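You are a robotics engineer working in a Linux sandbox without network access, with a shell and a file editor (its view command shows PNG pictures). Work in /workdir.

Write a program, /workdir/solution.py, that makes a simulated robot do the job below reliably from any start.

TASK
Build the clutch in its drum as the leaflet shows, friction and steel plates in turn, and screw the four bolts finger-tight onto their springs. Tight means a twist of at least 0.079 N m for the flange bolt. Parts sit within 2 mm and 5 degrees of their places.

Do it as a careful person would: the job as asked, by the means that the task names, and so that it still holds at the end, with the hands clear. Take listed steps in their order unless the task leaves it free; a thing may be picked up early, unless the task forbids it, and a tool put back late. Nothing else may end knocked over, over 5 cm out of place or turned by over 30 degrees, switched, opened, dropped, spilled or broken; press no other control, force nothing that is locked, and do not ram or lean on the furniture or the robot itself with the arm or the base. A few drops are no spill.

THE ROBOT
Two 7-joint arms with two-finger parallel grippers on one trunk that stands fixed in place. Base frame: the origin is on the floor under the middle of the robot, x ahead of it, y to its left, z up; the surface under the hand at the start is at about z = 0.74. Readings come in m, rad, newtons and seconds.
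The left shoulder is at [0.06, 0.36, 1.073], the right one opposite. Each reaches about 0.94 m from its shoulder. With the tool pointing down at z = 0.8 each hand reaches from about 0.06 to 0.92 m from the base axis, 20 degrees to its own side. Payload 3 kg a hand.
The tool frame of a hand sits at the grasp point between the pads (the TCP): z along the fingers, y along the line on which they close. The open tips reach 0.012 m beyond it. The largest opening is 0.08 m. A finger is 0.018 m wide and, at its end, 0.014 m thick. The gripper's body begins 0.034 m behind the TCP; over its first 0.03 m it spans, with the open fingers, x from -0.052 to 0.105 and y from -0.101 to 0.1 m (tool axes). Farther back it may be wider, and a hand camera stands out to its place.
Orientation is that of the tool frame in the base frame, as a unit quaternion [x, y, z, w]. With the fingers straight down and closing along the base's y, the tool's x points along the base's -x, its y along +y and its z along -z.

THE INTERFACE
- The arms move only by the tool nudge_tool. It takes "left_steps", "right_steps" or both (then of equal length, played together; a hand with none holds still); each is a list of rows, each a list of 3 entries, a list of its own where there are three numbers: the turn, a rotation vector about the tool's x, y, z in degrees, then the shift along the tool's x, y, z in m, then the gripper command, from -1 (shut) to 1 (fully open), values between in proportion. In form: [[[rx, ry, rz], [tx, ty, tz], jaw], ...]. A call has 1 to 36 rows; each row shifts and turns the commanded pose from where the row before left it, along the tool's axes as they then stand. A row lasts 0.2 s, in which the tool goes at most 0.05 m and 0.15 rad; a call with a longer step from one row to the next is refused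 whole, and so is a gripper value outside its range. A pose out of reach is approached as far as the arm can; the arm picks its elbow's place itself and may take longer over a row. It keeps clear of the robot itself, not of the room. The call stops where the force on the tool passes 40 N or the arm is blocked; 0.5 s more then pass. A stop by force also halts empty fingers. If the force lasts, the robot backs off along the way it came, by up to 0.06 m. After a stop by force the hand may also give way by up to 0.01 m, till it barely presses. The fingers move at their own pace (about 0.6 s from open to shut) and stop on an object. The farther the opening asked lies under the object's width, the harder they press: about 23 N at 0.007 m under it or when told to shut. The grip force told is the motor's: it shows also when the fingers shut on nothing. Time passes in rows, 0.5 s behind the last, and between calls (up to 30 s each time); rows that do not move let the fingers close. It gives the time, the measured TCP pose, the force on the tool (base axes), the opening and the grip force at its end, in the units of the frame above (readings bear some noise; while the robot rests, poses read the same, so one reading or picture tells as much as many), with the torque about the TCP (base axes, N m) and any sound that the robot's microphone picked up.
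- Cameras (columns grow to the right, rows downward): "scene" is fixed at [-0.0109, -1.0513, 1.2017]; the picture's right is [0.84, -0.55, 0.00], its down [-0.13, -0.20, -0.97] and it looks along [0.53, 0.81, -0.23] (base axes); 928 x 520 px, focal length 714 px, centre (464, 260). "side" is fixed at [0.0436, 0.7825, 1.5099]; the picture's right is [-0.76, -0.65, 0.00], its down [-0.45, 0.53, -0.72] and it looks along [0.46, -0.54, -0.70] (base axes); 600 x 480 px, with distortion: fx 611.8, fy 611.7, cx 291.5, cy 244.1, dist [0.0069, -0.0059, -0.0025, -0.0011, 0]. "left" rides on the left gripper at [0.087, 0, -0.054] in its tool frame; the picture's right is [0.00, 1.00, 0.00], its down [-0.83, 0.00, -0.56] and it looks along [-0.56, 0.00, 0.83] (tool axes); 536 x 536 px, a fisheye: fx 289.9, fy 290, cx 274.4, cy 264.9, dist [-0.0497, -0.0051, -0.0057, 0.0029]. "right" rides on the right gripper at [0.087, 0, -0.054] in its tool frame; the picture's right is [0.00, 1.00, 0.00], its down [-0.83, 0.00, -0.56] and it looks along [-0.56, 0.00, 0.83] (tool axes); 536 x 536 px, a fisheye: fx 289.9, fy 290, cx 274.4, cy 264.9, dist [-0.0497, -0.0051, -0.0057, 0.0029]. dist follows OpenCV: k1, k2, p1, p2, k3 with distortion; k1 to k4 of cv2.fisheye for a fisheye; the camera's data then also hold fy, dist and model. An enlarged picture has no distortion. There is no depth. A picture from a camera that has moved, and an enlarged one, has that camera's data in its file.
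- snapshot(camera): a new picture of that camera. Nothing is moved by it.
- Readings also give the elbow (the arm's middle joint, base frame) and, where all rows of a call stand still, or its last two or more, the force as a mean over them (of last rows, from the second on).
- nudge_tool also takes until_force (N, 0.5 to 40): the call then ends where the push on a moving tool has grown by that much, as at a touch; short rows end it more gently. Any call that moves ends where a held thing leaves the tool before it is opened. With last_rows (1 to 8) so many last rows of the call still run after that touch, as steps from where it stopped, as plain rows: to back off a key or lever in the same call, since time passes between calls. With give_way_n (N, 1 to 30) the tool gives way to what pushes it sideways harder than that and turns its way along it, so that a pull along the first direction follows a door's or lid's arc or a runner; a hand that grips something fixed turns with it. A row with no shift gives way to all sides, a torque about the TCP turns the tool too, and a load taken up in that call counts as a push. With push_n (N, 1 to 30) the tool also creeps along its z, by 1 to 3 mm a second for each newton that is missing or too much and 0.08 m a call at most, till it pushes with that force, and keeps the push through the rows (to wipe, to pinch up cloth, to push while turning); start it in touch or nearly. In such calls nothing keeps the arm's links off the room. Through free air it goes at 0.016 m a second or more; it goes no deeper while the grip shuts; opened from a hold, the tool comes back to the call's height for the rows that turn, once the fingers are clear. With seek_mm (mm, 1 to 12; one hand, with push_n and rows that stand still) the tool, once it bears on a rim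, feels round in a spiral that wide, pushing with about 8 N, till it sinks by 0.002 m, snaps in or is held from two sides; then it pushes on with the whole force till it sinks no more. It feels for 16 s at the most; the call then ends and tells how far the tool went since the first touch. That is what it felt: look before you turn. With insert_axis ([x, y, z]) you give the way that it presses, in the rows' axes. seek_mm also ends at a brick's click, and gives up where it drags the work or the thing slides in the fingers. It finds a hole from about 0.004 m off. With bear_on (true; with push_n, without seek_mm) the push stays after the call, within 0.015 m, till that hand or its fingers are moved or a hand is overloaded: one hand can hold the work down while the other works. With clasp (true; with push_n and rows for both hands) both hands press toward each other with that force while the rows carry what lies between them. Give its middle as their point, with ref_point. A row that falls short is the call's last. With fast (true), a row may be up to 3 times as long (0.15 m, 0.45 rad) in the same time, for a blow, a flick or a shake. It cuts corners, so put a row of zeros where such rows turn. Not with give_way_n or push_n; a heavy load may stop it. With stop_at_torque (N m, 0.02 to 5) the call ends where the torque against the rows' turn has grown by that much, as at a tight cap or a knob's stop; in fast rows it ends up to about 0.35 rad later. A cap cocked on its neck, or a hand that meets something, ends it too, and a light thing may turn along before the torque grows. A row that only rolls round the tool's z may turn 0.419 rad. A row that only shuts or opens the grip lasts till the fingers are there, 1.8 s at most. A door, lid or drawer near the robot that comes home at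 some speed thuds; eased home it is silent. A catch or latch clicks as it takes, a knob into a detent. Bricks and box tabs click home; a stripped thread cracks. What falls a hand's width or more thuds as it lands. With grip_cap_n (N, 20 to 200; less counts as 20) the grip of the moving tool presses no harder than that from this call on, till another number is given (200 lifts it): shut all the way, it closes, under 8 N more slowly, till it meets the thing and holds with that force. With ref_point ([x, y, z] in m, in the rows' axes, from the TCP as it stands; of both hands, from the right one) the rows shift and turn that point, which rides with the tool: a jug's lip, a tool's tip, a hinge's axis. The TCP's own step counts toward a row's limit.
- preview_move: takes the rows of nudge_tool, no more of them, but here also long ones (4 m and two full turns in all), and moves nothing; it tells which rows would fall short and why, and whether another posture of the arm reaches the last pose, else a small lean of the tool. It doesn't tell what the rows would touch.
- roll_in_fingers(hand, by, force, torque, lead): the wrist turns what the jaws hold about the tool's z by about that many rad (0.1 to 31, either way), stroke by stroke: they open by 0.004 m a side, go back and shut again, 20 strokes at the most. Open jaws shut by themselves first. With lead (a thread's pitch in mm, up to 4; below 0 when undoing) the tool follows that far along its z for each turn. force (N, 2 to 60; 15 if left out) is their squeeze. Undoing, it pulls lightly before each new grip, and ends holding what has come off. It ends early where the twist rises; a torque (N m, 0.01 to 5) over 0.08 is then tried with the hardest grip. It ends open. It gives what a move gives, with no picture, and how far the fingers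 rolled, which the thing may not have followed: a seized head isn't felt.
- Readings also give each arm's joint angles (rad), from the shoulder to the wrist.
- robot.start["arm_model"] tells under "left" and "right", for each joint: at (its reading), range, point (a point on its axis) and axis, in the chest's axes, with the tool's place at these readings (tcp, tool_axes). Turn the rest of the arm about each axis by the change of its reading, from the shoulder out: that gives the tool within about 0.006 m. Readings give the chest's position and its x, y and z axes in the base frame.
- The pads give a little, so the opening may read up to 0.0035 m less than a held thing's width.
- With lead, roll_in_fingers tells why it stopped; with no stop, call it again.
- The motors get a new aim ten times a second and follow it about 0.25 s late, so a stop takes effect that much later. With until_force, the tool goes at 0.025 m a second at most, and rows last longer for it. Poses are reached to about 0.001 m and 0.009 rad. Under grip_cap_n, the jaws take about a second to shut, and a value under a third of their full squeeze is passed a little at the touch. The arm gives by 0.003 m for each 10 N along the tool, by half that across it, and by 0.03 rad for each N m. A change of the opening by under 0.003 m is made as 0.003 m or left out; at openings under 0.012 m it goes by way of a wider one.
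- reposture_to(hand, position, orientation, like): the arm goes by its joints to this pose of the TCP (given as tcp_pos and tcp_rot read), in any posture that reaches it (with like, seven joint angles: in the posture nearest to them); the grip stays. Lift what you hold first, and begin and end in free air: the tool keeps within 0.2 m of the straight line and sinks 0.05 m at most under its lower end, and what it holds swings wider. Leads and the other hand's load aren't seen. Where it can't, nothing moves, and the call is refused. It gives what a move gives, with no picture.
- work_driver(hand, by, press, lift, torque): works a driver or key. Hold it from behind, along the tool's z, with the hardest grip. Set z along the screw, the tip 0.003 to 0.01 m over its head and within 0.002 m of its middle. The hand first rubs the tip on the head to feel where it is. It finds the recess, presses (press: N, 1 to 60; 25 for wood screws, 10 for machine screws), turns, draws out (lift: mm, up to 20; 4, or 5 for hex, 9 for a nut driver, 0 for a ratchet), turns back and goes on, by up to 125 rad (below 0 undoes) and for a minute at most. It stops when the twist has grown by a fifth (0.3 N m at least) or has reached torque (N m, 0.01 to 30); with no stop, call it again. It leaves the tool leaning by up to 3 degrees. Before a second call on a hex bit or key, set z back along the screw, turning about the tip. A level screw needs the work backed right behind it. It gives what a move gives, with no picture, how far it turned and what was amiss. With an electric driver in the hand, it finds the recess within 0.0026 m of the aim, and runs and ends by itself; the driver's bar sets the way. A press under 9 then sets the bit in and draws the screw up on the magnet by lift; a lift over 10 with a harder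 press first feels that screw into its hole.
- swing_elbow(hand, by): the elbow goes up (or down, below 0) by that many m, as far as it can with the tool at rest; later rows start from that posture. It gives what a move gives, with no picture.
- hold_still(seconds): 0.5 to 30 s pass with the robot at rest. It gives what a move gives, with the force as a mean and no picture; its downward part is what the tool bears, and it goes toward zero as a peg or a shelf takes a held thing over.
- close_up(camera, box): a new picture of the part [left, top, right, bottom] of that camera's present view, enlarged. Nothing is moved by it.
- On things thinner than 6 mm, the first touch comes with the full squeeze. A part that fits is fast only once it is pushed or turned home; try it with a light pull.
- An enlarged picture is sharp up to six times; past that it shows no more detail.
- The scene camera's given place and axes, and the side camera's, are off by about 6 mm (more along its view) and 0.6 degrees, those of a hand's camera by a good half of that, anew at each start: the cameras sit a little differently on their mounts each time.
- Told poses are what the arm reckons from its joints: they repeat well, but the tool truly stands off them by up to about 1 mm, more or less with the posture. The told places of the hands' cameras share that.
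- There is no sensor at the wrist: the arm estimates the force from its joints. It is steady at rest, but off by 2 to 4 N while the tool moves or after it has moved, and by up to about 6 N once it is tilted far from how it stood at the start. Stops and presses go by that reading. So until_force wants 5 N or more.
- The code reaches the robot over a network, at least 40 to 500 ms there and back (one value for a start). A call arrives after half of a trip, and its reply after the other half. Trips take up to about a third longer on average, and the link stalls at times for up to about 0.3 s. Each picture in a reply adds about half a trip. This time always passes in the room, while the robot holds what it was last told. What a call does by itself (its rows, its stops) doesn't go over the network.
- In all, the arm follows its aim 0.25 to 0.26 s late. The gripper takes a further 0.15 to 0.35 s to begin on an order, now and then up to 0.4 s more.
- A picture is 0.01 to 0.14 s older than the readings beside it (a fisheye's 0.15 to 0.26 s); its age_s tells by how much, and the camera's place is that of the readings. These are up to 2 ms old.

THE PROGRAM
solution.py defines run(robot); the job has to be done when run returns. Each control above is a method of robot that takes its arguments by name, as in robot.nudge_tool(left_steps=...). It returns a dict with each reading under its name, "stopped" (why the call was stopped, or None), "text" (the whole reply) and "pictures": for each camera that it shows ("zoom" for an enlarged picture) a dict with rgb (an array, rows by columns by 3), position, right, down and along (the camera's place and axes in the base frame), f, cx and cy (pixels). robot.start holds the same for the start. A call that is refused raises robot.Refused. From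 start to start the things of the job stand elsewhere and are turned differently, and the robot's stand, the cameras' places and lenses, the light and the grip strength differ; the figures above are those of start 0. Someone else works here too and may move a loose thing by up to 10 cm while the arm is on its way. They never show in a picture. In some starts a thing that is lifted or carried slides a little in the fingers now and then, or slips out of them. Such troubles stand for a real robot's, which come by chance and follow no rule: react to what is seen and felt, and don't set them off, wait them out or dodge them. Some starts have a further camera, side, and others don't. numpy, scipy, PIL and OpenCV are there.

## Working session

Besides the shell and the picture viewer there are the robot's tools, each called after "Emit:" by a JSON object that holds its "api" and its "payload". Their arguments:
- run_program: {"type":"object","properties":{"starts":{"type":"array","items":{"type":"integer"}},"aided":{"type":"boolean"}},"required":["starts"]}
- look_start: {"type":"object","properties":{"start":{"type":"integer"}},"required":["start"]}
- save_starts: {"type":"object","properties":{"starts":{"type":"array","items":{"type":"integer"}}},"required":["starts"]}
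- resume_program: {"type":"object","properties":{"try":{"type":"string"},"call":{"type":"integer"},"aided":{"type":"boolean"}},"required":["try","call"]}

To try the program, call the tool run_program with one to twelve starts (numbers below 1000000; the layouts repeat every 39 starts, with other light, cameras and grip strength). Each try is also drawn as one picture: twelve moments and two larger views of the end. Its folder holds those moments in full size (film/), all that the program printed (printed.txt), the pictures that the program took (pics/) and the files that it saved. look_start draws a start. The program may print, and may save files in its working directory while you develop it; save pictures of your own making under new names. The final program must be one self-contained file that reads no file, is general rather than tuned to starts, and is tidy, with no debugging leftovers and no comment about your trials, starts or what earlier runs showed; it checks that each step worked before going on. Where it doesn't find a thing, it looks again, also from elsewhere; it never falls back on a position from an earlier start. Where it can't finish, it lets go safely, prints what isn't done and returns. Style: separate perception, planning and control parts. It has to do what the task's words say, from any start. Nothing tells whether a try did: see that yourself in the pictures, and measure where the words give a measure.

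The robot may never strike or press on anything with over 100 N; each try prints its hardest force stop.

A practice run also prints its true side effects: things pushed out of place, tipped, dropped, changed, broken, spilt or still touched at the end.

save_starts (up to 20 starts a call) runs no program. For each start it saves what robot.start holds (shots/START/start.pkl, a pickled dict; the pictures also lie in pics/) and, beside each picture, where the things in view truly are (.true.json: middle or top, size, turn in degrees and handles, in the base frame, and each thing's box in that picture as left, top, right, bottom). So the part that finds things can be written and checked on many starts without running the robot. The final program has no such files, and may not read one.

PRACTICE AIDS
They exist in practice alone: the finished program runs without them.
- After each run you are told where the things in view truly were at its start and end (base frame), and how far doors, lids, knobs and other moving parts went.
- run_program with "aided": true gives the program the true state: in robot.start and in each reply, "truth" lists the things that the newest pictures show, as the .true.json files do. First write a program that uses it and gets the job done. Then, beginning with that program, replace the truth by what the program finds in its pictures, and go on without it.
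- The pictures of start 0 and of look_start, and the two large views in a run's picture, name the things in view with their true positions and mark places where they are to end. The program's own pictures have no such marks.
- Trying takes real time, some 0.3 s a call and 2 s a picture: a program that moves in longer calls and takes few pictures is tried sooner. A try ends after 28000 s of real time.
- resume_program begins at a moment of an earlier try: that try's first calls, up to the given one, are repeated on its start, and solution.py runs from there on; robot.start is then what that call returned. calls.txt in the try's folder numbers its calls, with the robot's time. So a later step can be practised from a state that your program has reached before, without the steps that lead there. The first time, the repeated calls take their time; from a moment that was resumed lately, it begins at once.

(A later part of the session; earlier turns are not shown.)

```bash
cd /workdir && sed -n '/^class Fitter/,$p' src/g_job.py
```

```text
class Fitter:
    """Grips parts, carries them, and puts them in."""

    FINGER_TIGHT, THREAD_PITCH, HEAD = 0.079, 1.0, 24.6

    def __init__(self, hands):
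        self.hands, self.scene, self.load = hands, hands.scene, None

    def pick(self, arm, move):
        """Grips and lifts a thing, after a last look at it."""
        thing, grasp, tool = move.thing, move.grasp, move.start @ move.grasp.tool
        self.hands.make_room_for(arm)
        arm.opening = self.hands.planner(arm, thing).opening(tool, grasp.width)
        back = shift(25 * way_in(move.start, tool))
        self.hands.travel(arm, back @ tool)
        offset = find_offset(thing, arm.look(thing.outline(10)), neighbours(self.scene.things(thing), thing.middle))
        if offset is None:
            raise Setback(f"the {thing.shape.name} has moved")
        start, tool = offset @ move.start, offset @ tool
        arm.trim(back @ tool, 0.4)
        arm.feel_to(tool)
        if length(place(arm.pose) - place(tool)) > 2.5:
            raise Setback(f"the fingers met something on their way to the {thing.shape.name}")
        if grasp.press:
            arm.move(raised(arm.pose, -grasp.press), pace=0.02)
        if not arm.holds_something() or grasp.firm and not -3.5 < arm.gap - grasp.width < 2.2:
            raise Setback(f"the fingers did not close on the {thing.shape.name}")
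        self.load = Load(arm, thing.shape, gripped(thing.shape, grasp, inverse(arm.pose) @ start), start)
        self.scene.loose.remove(thing)
        arm.move(raised(arm.pose, 30), pace=0.3)

    def set_down(self, goal, firm):
        """Lowers the load till it touches, and lets go of it. A firmly held one is set straight first."""
        load, arm = self.load, self.load.arm
        self.hands.travel(arm, load.tool_for(raised(goal, 25)), load)
        if firm:
            load.check()
            arm.move(load.tool_for(raised(goal, 10)), pace=0.5)
            arm.trim(load.tool_for(raised(goal, 10)))
        arm.feel_to(load.tool_for(raised(goal, -0.5 if firm else -3)), 6)
        self.scene.loose.append(load.thing)
        self.let_go(arm, self.scene.loose[-1])

    def let_go(self, arm, thing):
        self.load = None
        arm.set_opening(self.hands.planner(arm, thing).opening(raised(arm.pose, 2), arm.gap + 1))
        arm.move(shift(25 * way_in(thing.pose, arm.pose)) @ arm.pose, pace=0.3)

    def insert(self, seat):
        """Lines the load up over its seat and lowers it as far as the fingers can take it."""
        def strain(end):
            return arm.reach.strain(load.tool_for(self.scene.drum.pose @ end))

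        load, arm, fitting = self.load, self.load.arm, FITTINGS[self.load.shape]
        for _ in range(4):
            self.hands.travel(arm, load.tool_for(self.scene.drum.pose @ at_height(seat, fitting.hover + 4)), load)
            load.check()
            if np.isinf(strain(seat)):
                seat = min(alike_poses(load.shape, seat, 15), key=strain)
                continue
            clutch = find_clutch(self.scene, arm.look(self.scene.drum.outline()), load.thing)
            hover = load.tool_for(clutch @ at_height(seat, fitting.hover))
            end = load.tool_for(clutch @ at_height(seat, fitting.release))
            arm.move(hover, pace=0.5)
            arm.trim(hover)
            arm.feel_to(raised(end, 0 if load.shape in PLATE_PITCH else -1))
            if arm.pose[2, 3] > end[2, 3] + fitting.short and load.shape not in PLATE_PITCH:
                arm.seek(3)
            if arm.pose[2, 3] < end[2, 3] + fitting.short:
                if load.shape is STEEL:
                    arm.trim(end)
                return load.thing
            arm.move(at_height(arm.pose, hover[2, 3]), pace=0.3)
        raise Setback(f"the {load.shape.name} does not go into its place")

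    def ease_down(self, plate):
        """Strokes a plate that hangs on the hub or the drum down and off its hold."""
        arm, drum = self.hands.left, self.scene.drum.pose
        high = -unit(axis(plate.pose) * (1, 1, 0))
        tool = min((hand_pose(carry(drum, (HUB_TOP + 0.7 + TIP) * Z), bearing(high) + way) for way in (-90, 90)),
                   key=lambda pose: arm.reach.strain(pose) + abs(arm.reach.yaw(pose)) / 120)
        self.hands.make_room_for(arm)
        self.hands.travel(arm, shift(30 * Z - 2 * high) @ tool)
        arm.set_opening(74)
        for offset in (5 * Z - 2 * high, 2 * high):
            arm.feel_to(shift(offset) @ tool, 6)
        twist = wrap(heading(drum) - heading(plate.pose), plate.shape.period)
        arm.follow([arm.pose @ shift(polar(1.5, 45 * k)) @ turn((3 * np.sin(k / 2) - twist * min(1, k / 8)) * Z)
                    for k in range(25)])
        arm.move(raised(arm.pose, 30), pace=0.3)

    def tighten(self, arm, bolt):
        """Screws a bolt down from straight above, till it has twice withstood well over the twist that is asked."""
        head = carry(bolt.pose, self.HEAD * Z)
        turner = min(self.hands.arms, key=lambda one: length(head - one.reach.shoulder))
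        tool = turner.reach.upright(head, turner.reach.yaw(turner.pose))
        miss = inverse(tool) @ arm.pose
        if length(place(miss)) > 1.5 or lean(miss) > 3.5:
            if self.load:
                self.let_go(arm, bolt)
            self.hands.make_room_for(turner)
            turner.opening = 26
            self.hands.travel(turner, raised(tool, 25))
            turner.trim(raised(tool, 25))
            turner.feel_to(tool)
        self.load, withstood = None, 0
        for _ in range(8):
            turns, twist = turner.screw(1.6 * self.FINGER_TIGHT, self.THREAD_PITCH)
            withstood += twist > 1.25 * self.FINGER_TIGHT
            if withstood == 2:
                break
            head[2] = max(head[2] - turns * self.THREAD_PITCH, self.scene.drum.pose[2, 3] + BOLT_HOME + self.HEAD)
            turner.feel_to(turner.reach.upright(head + 0.8 * Z, turner.reach.yaw(turner.pose)))
        self.let_go(turner, bolt)
        if withstood < 2:
            raise Setback("the bolt did not get tight")

    def free_hands(self):
        """Takes the hands up into free air, and sets down what is still held."""
        if self.load and not self.load.arm.holds_something():
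            self.load = None
        load = self.load
        for arm in self.hands.arms:
            if not load or arm is not load.arm:
                arm.set_opening(max(arm.opening, arm.gap + 6 * (arm.opening == 0)))
            if arm.cramped:
                arm.unwind(self.scene.level + 220)
            elif arm.pose[2, 3] < self.scene.level + 130:
                arm.move(raised(arm.pose, 40), pace=0.3)
        if load:
            refuge = self.hands.planner(load.arm).refuge(Thing(load.shape, load.origin), load.hold, self.scene)
            self.set_down(refuge, firm=False)


# ======================================================================================
# The job as a whole
# ======================================================================================

class Job:
    """Fits one part after the other, and after a setback looks again and goes on from what it finds."""

    PATIENCE = 12

    def __init__(self, robot):
        self.scene = Scene()
        self.hands = Hands(robot, self.scene)
        self.lookout, self.fitter = Lookout(self.hands), Fitter(self.hands)
        self.setbacks, self.tried_grips, self.pending = 0, [], None

    def make(self, move):
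        """Carries a move out, planned anew after a close look at its thing; tells whether it ended in the drum."""
        thing, arm = move.thing, getattr(self.hands, move.side)
        if not self.lookout.inspect(thing, arm, arm.reach.yaw(move.start @ move.grasp.tool)):
            raise Setback(f"the {thing.shape.name} is no longer where it was")
        is_due = thing.shape is self.scene.next_shape()
        move = plan_transfer([thing], self.scene, self.hands.reaches, self.tried_grips, to_seat=is_due)
        if not move:
            return False
        arm = getattr(self.hands, move.side)
        self.tried_grips.append(move.start @ move.grasp.tool)
        self.fitter.pick(arm, move)
        if not move.to_seat:
            self.fitter.set_down(move.goal, move.grasp.firm)
            return False
        self.pending = built_in(thing.shape, inverse(self.scene.drum.pose) @ move.goal, self.scene)
        finish = self.fitter.tighten if thing.shape is BOLT else self.fitter.let_go
        finish(arm, self.fitter.insert(self.pending.seat))
        return True

    def settle(self, tight):
        """Helps the pending part home if it hangs, and enters it as built in once it is seen in its place."""
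        part, scene = self.pending, self.scene
        for attempt in range(4):
            found = self.lookout.look_into_drum(part, self.setbacks + attempt)
            if not found:
                return
            if part.shape is BOLT and not tight and found.pose[2, 3] < scene.level + FITTINGS[BOLT].release + 2:
                self.fitter.tighten(self.hands.left, found)
                tight = True
            elif length(found.middle - part.middle) < 2.2 and lean(found.pose) < (6 if part.shape.small else 2):
                scene.built.append(part)
                scene.loose = [thing for thing in scene.loose if length((thing.middle - part.middle)[:2]) > 10]
                self.pending = None
                return
            elif part.shape in PLATE_PITCH and attempt < 3:
                self.fitter.ease_down(found)
            else:
                scene.loose.append(found)
                return

    def drum_is_free(self, shape):
        """Whether a plate that went missing on its way is seen not to lie on the stack."""
        lost = self.pending and shape in PLATE_PITCH and shape in self.scene.missing()
        return not lost or self.lookout.look_into_drum(self.scene.built[-1], self.setbacks)

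    def next_move(self, things):
        """The next move towards fitting one of the things. If there seems to be none, they get a close look first."""
        known = self.scene, self.hands.reaches, self.tried_grips
        move = not self.scene.built and plan_ahead(*known) or plan_next(things, *known)
        if not move:
            for thing in things:
                self.lookout.inspect(thing)
        return move or plan_next(things, *known)

    def fit_part(self, shape):
        """Brings one part of that shape into the clutch."""
        for _ in range(10):
            things = [thing for thing in self.scene.loose if thing.shape is shape]
            if not things or not self.drum_is_free(shape):
                raise Setback(f"a {shape.name} is nowhere to be seen")
            move = self.next_move(things)
            if not move:
                break
            if self.make(move):
                self.settle(tight=True)
                if self.pending:
                    raise Setback(f"the {shape.name} does not sit in its place")
                return
        raise Setback(f"the {shape.name} cannot be brought to the drum")

    def next_step(self):
        """Gets one more part into the clutch, clearing up after the last setback first."""
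        if self.setbacks:
            self.fitter.free_hands()
        if self.pending:
            self.settle(tight=False)
            if not self.pending:
                return
        if self.setbacks or all(thing.shape is not self.scene.next_shape() for thing in self.scene.loose):
            self.lookout.survey(self.setbacks)
        self.fit_part(self.scene.next_shape())

    def work(self):
        """Builds as much of the clutch as it can; gives the parts that are left."""
        while self.scene.next_shape() and self.setbacks < self.PATIENCE:
            try:
                self.next_step()
                self.setbacks, self.tried_grips = 0, []
            except Setback as setback:
                print(f"Setback: {setback}.")
                self.setbacks += 1
        for step in [self.fitter.free_hands] + [functools.partial(self.hands.park, arm) for arm in self.hands.arms]:
            with contextlib.suppress(Setback):
                step()
        return ORDER[len(self.scene.built):]


def run(robot):
    """Builds the clutch, and tells what is left undone."""
    left_over = Job(robot).work()
    if left_over:
        print("Not fitted: " + ", ".join(shape.name for shape in left_over) + ".")
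    else:
        print("The clutch is built and its four bolts are tight.")
```

Emit:
{"api": "run_program", "payload": {"starts": [43330,86664,129994,173324,216654,259985,303315,346645]}}

```text
start 43330: the program ran to its end; ended at 2537 s after 665 calls; force stops 0; side effects: none; picture: runs/032_start43330/film.png
truly, at the start (base frame, m): splined hub middle [0.48, 0.226, 0.763], turned -4.0 degrees; brown friction plate middle [0.605, 0.399, 0.758], turned -95.0 degrees; steel plate middle [0.644, -0.126, 0.758], turned -82.0 degrees; brown friction plate middle [0.617, 0.547, 0.758], turned -81.0 degrees; steel plate middle [0.651, -0.266, 0.758], turned -72.0 degrees; brown friction plate middle [0.757, 0.387, 0.758], turned -67.0 degrees; steel plate middle [0.795, -0.118, 0.758], turned -62.0 degrees; brown friction plate middle [0.769, 0.534, 0.758], turned -53.0 degrees; webbed pressure plate middle [0.802, -0.288, 0.76], turned 114.0 degrees; lifter pin middle [0.854, 0.273, 0.753], turned -73.0 degrees; blue spring middle [0.434, 0.084, 0.753], turned 73.0 degrees; blue spring middle [0.511, 0.007, 0.753], turned 151.0 degrees; blue spring middle [0.855, -0.005, 0.753], turned 162.0 degrees; blue spring middle [0.758, 0.231, 0.761], turned 23.0 degrees; flange bolt middle [0.851, 0.053, 0.754], turned 22.0 degrees; flange bolt middle [0.657, 0.144, 0.763], turned -176.0 degrees
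truly, at the end (base frame, m): splined hub middle [0.797, 0.15, 0.797], turned -90.0 degrees; brown friction plate middle [0.797, 0.15, 0.779], turned -1.0 degrees; steel plate middle [0.797, 0.151, 0.782], turned 0.0 degrees; brown friction plate middle [0.797, 0.15, 0.788], turned 180.0 degrees; steel plate middle [0.797, 0.15, 0.791], turned -1.0 degrees; brown friction plate middle [0.797, 0.15, 0.793], turned 45.0 degrees; steel plate middle [0.797, 0.15, 0.786], turned 30.0 degrees; brown friction plate middle [0.797, 0.15, 0.784], turned -135.0 degrees; webbed pressure plate middle [0.796, 0.15, 0.806], turned -91.0 degrees; lifter pin middle [0.797, 0.15, 0.804], turned -96.0 degrees; blue spring middle [0.778, 0.131, 0.817], turned 133.0 degrees; blue spring middle [0.778, 0.169, 0.817], turned 147.0 degrees; blue spring middle [0.816, 0.131, 0.817], turned -116.0 degrees; blue spring middle [0.817, 0.168, 0.817], turned 62.0 degrees; flange bolt middle [0.778, 0.169, 0.826], turned 75.0 degrees; flange bolt middle [0.816, 0.131, 0.826], turned -177.0 degrees
The clutch is built and its four bolts are tight.

start 86664: the program ran to its end; ended at 2017 s after 567 calls; force stops 0; side effects: none; picture: runs/032_start86664/film.png
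truly, at the start (base frame, m): splined hub middle [0.575, 0.125, 0.763], turned -78.0 degrees; brown friction plate middle [0.596, 0.289, 0.758], turned -92.0 degrees; steel plate middle [0.596, -0.226, 0.758], turned -85.0 degrees; brown friction plate middle [0.602, 0.437, 0.758], turned -78.0 degrees; steel plate middle [0.596, -0.367, 0.758], turned -75.0 degrees; brown friction plate middle [0.748, 0.283, 0.758], turned -64.0 degrees; steel plate middle [0.748, -0.226, 0.758], turned -65.0 degrees; brown friction plate middle [0.754, 0.43, 0.758], turned -50.0 degrees; webbed pressure plate middle [0.748, -0.366, 0.76], turned -70.0 degrees; lifter pin middle [0.649, 0.02, 0.753], turned -8.0 degrees; blue spring middle [0.803, 0.123, 0.761], turned 125.0 degrees; blue spring middle [0.387, 0.035, 0.753], turned -170.0 degrees; blue spring middle [0.464, 0.116, 0.753], turned -39.0 degrees; blue spring middle [0.471, 0.075, 0.753], turned 91.0 degrees; flange bolt middle [0.449, -0.081, 0.754], turned 120.0 degrees; flange bolt middle [0.82, -0.083, 0.754], turned 161.0 degrees
truly, at the end (base frame, m): splined hub middle [0.747, 0.05, 0.797], turned -89.0 degrees; brown friction plate middle [0.747, 0.05, 0.779], turned 1.0 degrees; steel plate middle [0.747, 0.05, 0.782], turned 0.0 degrees; brown friction plate middle [0.747, 0.05, 0.788], turned 0.0 degrees; steel plate middle [0.747, 0.05, 0.791], turned 180.0 degrees; brown friction plate middle [0.747, 0.05, 0.793], turned -135.0 degrees; steel plate middle [0.747, 0.05, 0.786], turned -149.0 degrees; brown friction plate middle [0.747, 0.05, 0.784], turned -135.0 degrees; webbed pressure plate middle [0.747, 0.05, 0.806], turned -90.0 degrees; lifter pin middle [0.747, 0.05, 0.804], turned -4.0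 degrees; blue spring middle [0.766, 0.031, 0.817], turned 116.0 degrees; blue spring middle [0.727, 0.068, 0.817], turned -171.0 degrees; blue spring middle [0.767, 0.069, 0.817], turned -36.0 degrees; blue spring middle [0.728, 0.03, 0.817], turned 121.0 degrees; flange bolt middle [0.767, 0.031, 0.826], turned 127.0 degrees; flange bolt middle [0.766, 0.069, 0.826], turned 153.0 degrees
The clutch is built and its four bolts are tight.

start 129994: the program ran to its end; ended at 2362 s after 692 calls; force stops 0; side effects: none; picture: runs/032_start129994/film.png
truly, at the start (base frame, m): splined hub middle [0.568, 0.338, 0.763], turned -87.0 degrees; brown friction plate middle [0.594, 0.509, 0.758], turned -92.0 degrees; steel plate middle [0.606, 0.016, 0.758], turned -85.0 degrees; brown friction plate middle [0.6, 0.657, 0.758], turned -78.0 degrees; steel plate middle [0.606, -0.125, 0.758], turned -75.0 degrees; brown friction plate middle [0.746, 0.503, 0.758], turned -64.0 degrees; steel plate middle [0.758, 0.016, 0.758], turned -65.0 degrees; brown friction plate middle [0.752, 0.65, 0.758], turned -50.0 degrees; webbed pressure plate middle [0.828, -0.185, 0.757], turned 115.0 degrees; lifter pin middle [0.488, 0.21, 0.753], turned -87.0 degrees; blue spring middle [0.667, 0.126, 0.753], turned 116.0 degrees; blue spring middle [0.73, 0.129, 0.753], turned -124.0 degrees; blue spring middle [0.723, 0.38, 0.753], turned -132.0 degrees; blue spring middle [0.647, 0.17, 0.753], turned 155.0 degrees; flange bolt middle [0.471, 0.305, 0.754], turned -134.0 degrees; flange bolt middle [0.562, 0.187, 0.763], turned -39.0 degrees
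truly, at the end (base frame, m): splined hub middle [0.747, 0.251, 0.797], turned -91.0 degrees; brown friction plate middle [0.747, 0.25, 0.779], turned 180.0 degrees; steel plate middle [0.747, 0.251, 0.782], turned 0.0 degrees; brown friction plate middle [0.747, 0.25, 0.788], turned 0.0 degrees; steel plate middle [0.747, 0.25, 0.791], turned 0.0 degrees; brown friction plate middle [0.747, 0.25, 0.793], turned -135.0 degrees; steel plate middle [0.747, 0.251, 0.786], turned 30.0 degrees; brown friction plate middle [0.747, 0.251, 0.784], turned -135.0 degrees; webbed pressure plate middle [0.747, 0.251, 0.806], turned 89.0 degrees; lifter pin middle [0.747, 0.25, 0.804], turned -90.0 degrees; blue spring middle [0.728, 0.27, 0.817], turned 106.0 degrees; blue spring middle [0.765, 0.231, 0.817], turned -180.0 degrees; blue spring middle [0.766, 0.27, 0.817], turned -93.0 degrees; blue spring middle [0.728, 0.232, 0.817], turned 154.0 degrees; flange bolt middle [0.728, 0.232, 0.826], turned -177.0 degrees; flange bolt middle [0.766, 0.231, 0.826], turned -46.0 degrees
Setback: the bolt has moved.
The clutch is built and its four bolts are tight.

start 173324: the program ran to its end; ended at 2389 s after 799 calls; force stops 0; side effects: none; picture: runs/032_start173324/film.png
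truly, at the start (base frame, m): splined hub middle [0.575, 0.175, 0.763], turned -78.0 degrees; brown friction plate middle [0.601, 0.351, 0.758], turned -93.0 degrees; steel plate middle [0.585, -0.138, 0.758], turned -84.0 degrees; brown friction plate middle [0.61, 0.499, 0.758], turned -79.0 degrees; steel plate middle [0.587, -0.279, 0.758], turned -74.0 degrees; brown friction plate middle [0.753, 0.342, 0.758], turned -65.0 degrees; steel plate middle [0.737, -0.135, 0.758], turned -64.0 degrees; brown friction plate middle [0.762, 0.489, 0.758], turned -51.0 degrees; webbed pressure plate middle [0.784, -0.32, 0.76], turned -20.0 degrees; lifter pin middle [0.697, 0.203, 0.753], turned -169.0 degrees; blue spring middle [0.482, 0.282, 0.753], turned 110.0 degrees; blue spring middle [0.466, 0.059, 0.753], turned -42.0 degrees; blue spring middle [0.798, 0.041, 0.761], turned -27.0 degrees; blue spring middle [0.672, -0.032, 0.753], turned 50.0 degrees; flange bolt middle [0.47, -0.183, 0.754], turned -123.0 degrees; flange bolt middle [0.809, -0.033, 0.754], turned 166.0 degrees
truly, at the end (base frame, m): splined hub middle [0.747, 0.1, 0.797], turned -91.0 degrees; brown friction plate middle [0.747, 0.1, 0.784], turned 0.0 degrees; steel plate middle [0.747, 0.1, 0.782], turned 0.0 degrees; brown friction plate middle [0.747, 0.1, 0.788], turned 0.0 degrees; steel plate middle [0.747, 0.1, 0.791], turned 60.0 degrees; brown friction plate middle [0.747, 0.1, 0.793], turned -135.0 degrees; steel plate middle [0.747, 0.1, 0.786], turned -61.0 degrees; brown friction plate middle [0.747, 0.1, 0.779], turned -135.0 degrees; webbed pressure plate middle [0.747, 0.1, 0.806], turned -1.0 degrees; lifter pin middle [0.747, 0.1, 0.804], turned -128.0 degrees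; blue spring middle [0.766, 0.081, 0.817], turned 108.0 degrees; blue spring middle [0.728, 0.082, 0.817], turned -43.0 degrees; blue spring middle [0.728, 0.119, 0.817], turned 7.0 degrees; blue spring middle [0.767, 0.119, 0.817], turned 38.0 degrees; flange bolt middle [0.766, 0.081, 0.826], turned -116.0 degrees; flange bolt middle [0.766, 0.119, 0.826], turned 155.0 degrees
Setback: a part slipped out of the left hand.
Setback: a part slipped out of the left hand.
Setback: a part slipped out of the left hand.
Setback: a part slipped out of the right hand.
The clutch is built and its four bolts are tight.

start 216654: the program ran to its end; ended at 2150 s after 600 calls; force stops 0; side effects: none; picture: runs/032_start216654/film.png
truly, at the start (base frame, m): splined hub middle [0.581, 0.19, 0.763], turned -86.0 degrees; brown friction plate middle [0.593, 0.362, 0.758], turned -90.0 degrees; steel plate middle [0.606, -0.134, 0.758], turned -85.0 degrees; brown friction plate middle [0.593, 0.51, 0.758], turned -76.0 degrees; steel plate middle [0.606, -0.275, 0.758], turned -75.0 degrees; brown friction plate middle [0.745, 0.361, 0.758], turned -62.0 degrees; steel plate middle [0.758, -0.134, 0.758], turned -65.0 degrees; brown friction plate middle [0.745, 0.509, 0.758], turned -48.0 degrees; webbed pressure plate middle [0.82, -0.31, 0.759], turned -93.0 degrees; lifter pin middle [0.497, -0.131, 0.753], turned 99.0 degrees; blue spring middle [0.788, 0.206, 0.748], turned -1.0 degrees; blue spring middle [0.666, 0.005, 0.753], turned 112.0 degrees; blue spring middle [0.726, -0.035, 0.753], turned 88.0 degrees; blue spring middle [0.429, 0.197, 0.753], turned 30.0 degrees; flange bolt middle [0.499, -0.01, 0.754], turned -136.0 degrees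; flange bolt middle [0.481, 0.318, 0.754], turned 36.0 degrees
truly, at the end (base frame, m): splined hub middle [0.747, 0.101, 0.797], turned -91.0 degrees; brown friction plate middle [0.747, 0.1, 0.779], turned 0.0 degrees; steel plate middle [0.747, 0.101, 0.782], turned 0.0 degrees; brown friction plate middle [0.747, 0.1, 0.788], turned 0.0 degrees; steel plate middle [0.747, 0.1, 0.791], turned -1.0 degrees; brown friction plate middle [0.747, 0.1, 0.793], turned -135.0 degrees; steel plate middle [0.747, 0.101, 0.786], turned -60.0 degrees; brown friction plate middle [0.747, 0.1, 0.784], turned -135.0 degrees; webbed pressure plate middle [0.747, 0.1, 0.806], turned -91.0 degrees; lifter pin middle [0.747, 0.1, 0.804], turned 97.0 degrees; blue spring middle [0.766, 0.12, 0.817], turned 171.0 degrees; blue spring middle [0.728, 0.12, 0.817], turned 81.0 degrees; blue spring middle [0.765, 0.081, 0.817], turned 44.0 degrees; blue spring middle [0.727, 0.082, 0.817], turned 30.0 degrees; flange bolt middle [0.728, 0.082, 0.826], turned -177.0 degrees; flange bolt middle [0.728, 0.12, 0.826], turned -19.0 degrees
The clutch is built and its four bolts are tight.

start 259985: the program ran to its end; ended at 4497 s after 1191 calls; force stops 0; side effects: none; picture: runs/032_start259985/film.png
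truly, at the start (base frame, m): splined hub middle [0.617, 0.269, 0.763], turned -178.0 degrees; brown friction plate middle [0.649, 0.434, 0.758], turned -91.0 degrees; steel plate middle [0.641, -0.04, 0.758], turned -87.0 degrees; brown friction plate middle [0.652, 0.582, 0.758], turned -77.0 degrees; steel plate middle [0.636, -0.18, 0.758], turned -77.0 degrees; brown friction plate middle [0.801, 0.431, 0.758], turned -63.0 degrees; steel plate middle [0.793, -0.045, 0.758], turned -67.0 degrees; brown friction plate middle [0.804, 0.579, 0.758], turned -49.0 degrees; webbed pressure plate middle [0.782, -0.273, 0.758], turned 165.0 degrees; lifter pin middle [0.697, 0.118, 0.75], turned 129.0 degrees; blue spring middle [0.506, 0.128, 0.753], turned 31.0 degrees; blue spring middle [0.834, 0.127, 0.761], turned 11.0 degrees; blue spring middle [0.743, 0.304, 0.753], turned 152.0 degrees; blue spring middle [0.804, 0.306, 0.748], turned 1.0 degrees; flange bolt middle [0.716, 0.197, 0.762], turned -11.0 degrees; flange bolt middle [0.544, 0.403, 0.754], turned -48.0 degrees
truly, at the end (base frame, m): splined hub middle [0.797, 0.2, 0.797], turned -180.0 degrees; brown friction plate middle [0.797, 0.2, 0.779], turned 0.0 degrees; steel plate middle [0.798, 0.2, 0.782], turned -1.0 degrees; brown friction plate middle [0.798, 0.2, 0.788], turned 0.0 degrees; steel plate middle [0.798, 0.2, 0.791], turned 0.0 degrees; brown friction plate middle [0.797, 0.2, 0.793], turned -135.0 degrees; steel plate middle [0.798, 0.2, 0.786], turned 30.0 degrees; brown friction plate middle [0.797, 0.2, 0.784], turned -135.0 degrees; webbed pressure plate middle [0.797, 0.2, 0.806], turned 90.0 degrees; lifter pin middle [0.797, 0.2, 0.804], turned 0.0 degrees; blue spring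 middle [0.778, 0.219, 0.817], turned 28.0 degrees; blue spring middle [0.816, 0.219, 0.817], turned 72.0 degrees; blue spring middle [0.816, 0.181, 0.817], turned -180.0 degrees; blue spring middle [0.778, 0.181, 0.817], turned 22.0 degrees; flange bolt middle [0.816, 0.181, 0.826], turned 21.0 degrees; flange bolt middle [0.778, 0.219, 0.826], turned -142.0 degrees
Setback: the fingers did not close on the lifter pin.
Setback: the fingers did not close on the lifter pin.
Setback: the fingers did not close on the lifter pin.
Setback: the fingers did not close on the lifter pin.
Setback: the fingers did not close on the lifter pin.
Setback: the lifter pin is no longer where it was.
Setback: the fingers did not close on the lifter pin.
Setback: the fingers did not close on the lifter pin.
Setback: the lifter pin is no longer where it was.
The clutch is built and its four bolts are tight.

start 303315: the program ran to its end; ended at 2150 s after 680 calls; force stops 0; side effects: none; picture: runs/032_start303315/film.png
truly, at the start (base frame, m): splined hub middle [0.551, 0.329, 0.763], turned 3.0 degrees; brown friction plate middle [0.606, 0.481, 0.758], turned -90.0 degrees; steel plate middle [0.597, 0.003, 0.758], turned -86.0 degrees; brown friction plate middle [0.606, 0.629, 0.758], turned -76.0 degrees; steel plate middle [0.594, -0.138, 0.758], turned -76.0 degrees; brown friction plate middle [0.758, 0.481, 0.758], turned -62.0 degrees; steel plate middle [0.749, -0.001, 0.758], turned -66.0 degrees; brown friction plate middle [0.758, 0.629, 0.758], turned -48.0 degrees; webbed pressure plate middle [0.766, -0.22, 0.759], turned 127.0 degrees; lifter pin middle [0.741, 0.329, 0.761], turned 114.0 degrees; blue spring middle [0.478, 0.087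, 0.753], turned -3.0 degrees; blue spring middle [0.668, 0.151, 0.753], turned -110.0 degrees; blue spring middle [0.668, 0.267, 0.761], turned 112.0 degrees; blue spring middle [0.452, 0.46, 0.753], turned -79.0 degrees; flange bolt middle [0.786, 0.123, 0.754], turned -51.0 degrees; flange bolt middle [0.694, 0.367, 0.754], turned -28.0 degrees
truly, at the end (base frame, m): splined hub middle [0.747, 0.25, 0.797], turned 0.0 degrees; brown friction plate middle [0.747, 0.25, 0.779], turned -180.0 degrees; steel plate middle [0.747, 0.25, 0.782], turned 0.0 degrees; brown friction plate middle [0.747, 0.25, 0.788], turned 0.0 degrees; steel plate middle [0.747, 0.25, 0.791], turned 1.0 degrees; brown friction plate middle [0.747, 0.25, 0.793], turned -135.0 degrees; steel plate middle [0.748, 0.25, 0.786], turned 30.0 degrees; brown friction plate middle [0.747, 0.25, 0.784], turned -135.0 degrees; webbed pressure plate middle [0.747, 0.25, 0.806], turned 180.0 degrees; lifter pin middle [0.747, 0.25, 0.804], turned -166.0 degrees; blue spring middle [0.729, 0.269, 0.817], turned -78.0 degrees; blue spring middle [0.727, 0.231, 0.817], turned -120.0 degrees; blue spring middle [0.766, 0.231, 0.817], turned 93.0 degrees; blue spring middle [0.766, 0.269, 0.817], turned -56.0 degrees; flange bolt middle [0.766, 0.269, 0.826], turned -15.0 degrees; flange bolt middle [0.728, 0.231, 0.826], turned -60.0 degrees
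Setback: a part slipped out of the left hand.
Setback: a part slipped out of the left hand.
The clutch is built and its four bolts are tight.

start 346645: the program ran to its end; ended at 2830 s after 858 calls; force stops 0; side effects: none; picture: runs/032_start346645/film.png
truly, at the start (base frame, m): splined hub middle [0.627, 0.282, 0.763], turned -85.0 degrees; brown friction plate middle [0.639, 0.456, 0.758], turned -91.0 degrees; steel plate middle [0.656, -0.034, 0.758], turned -85.0 degrees; brown friction plate middle [0.642, 0.604, 0.758], turned -77.0 degrees; steel plate middle [0.656, -0.175, 0.758], turned -75.0 degrees; brown friction plate middle [0.791, 0.453, 0.758], turned -63.0 degrees; steel plate middle [0.808, -0.034, 0.758], turned -65.0 degrees; brown friction plate middle [0.794, 0.601, 0.758], turned -49.0 degrees; webbed pressure plate middle [0.832, -0.203, 0.76], turned 116.0 degrees; lifter pin middle [0.529, 0.257, 0.753], turned 176.0 degrees; blue spring middle [0.471, 0.265, 0.753], turned -100.0 degrees; blue spring middle [0.861, 0.081, 0.753], turned 60.0 degrees; blue spring middle [0.676, 0.106, 0.762], turned -28.0 degrees; blue spring middle [0.507, -0.058, 0.753], turned -120.0 degrees; flange bolt middle [0.506, 0.158, 0.754], turned -24.0 degrees; flange bolt middle [0.623, 0.056, 0.752], turned -5.0 degrees
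truly, at the end (base frame, m): splined hub middle [0.797, 0.2, 0.797], turned 0.0 degrees; brown friction plate middle [0.797, 0.2, 0.779], turned 0.0 degrees; steel plate middle [0.797, 0.2, 0.782], turned 0.0 degrees; brown friction plate middle [0.798, 0.2, 0.788], turned 180.0 degrees; steel plate middle [0.798, 0.2, 0.791], turned -60.0 degrees; brown friction plate middle [0.797, 0.2, 0.793], turned 0.0 degrees; steel plate middle [0.798, 0.2, 0.786], turned 30.0 degrees; brown friction plate middle [0.797, 0.2, 0.784], turned -135.0 degrees; webbed pressure plate middle [0.797, 0.2, 0.806], turned 89.0 degrees; lifter pin middle [0.797, 0.2, 0.804], turned 178.0 degrees; blue spring middle [0.817, 0.22, 0.817], turned -104.0 degrees; blue spring middle [0.816, 0.181, 0.817], turned 132.0 degrees; blue spring middle [0.778, 0.182, 0.817], turned -30.0 degrees; blue spring middle [0.778, 0.22, 0.817], turned -122.0 degrees; flange bolt middle [0.816, 0.181, 0.826], turned 13.0 degrees; flange bolt middle [0.778, 0.182, 0.826], turned -10.0 degrees
Setback: a part slipped out of the left hand.
Setback: a part slipped out of the left hand.
Setback: a part slipped out of the left hand.
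Setback: the bolt is no longer where it was.
The clutch is built and its four bolts are tight.
```

```bash
cd /workdir; ls runs | tail -12; ls runs/032_start259985; wc -l solution.py; cat runs/032_start259985/printed.txt | head -40
```

```text
031_start27573
031_start31514
031_start3942
031_start7882
032_start129994
032_start173324
032_start216654
032_start259985
032_start303315
032_start346645
032_start43330
032_start86664
calls.txt
film
film.png
pics
printed.txt
solution.py
1985 solution.py
Setback: the fingers did not close on the lifter pin.
Setback: the fingers did not close on the lifter pin.
Setback: the fingers did not close on the lifter pin.
Setback: the fingers did not close on the lifter pin.
Setback: the fingers did not close on the lifter pin.
Setback: the lifter pin is no longer where it was.
Setback: the fingers did not close on the lifter pin.
Setback: the fingers did not close on the lifter pin.
Setback: the lifter pin is no longer where it was.
The clutch is built and its four bolts are tight.
```

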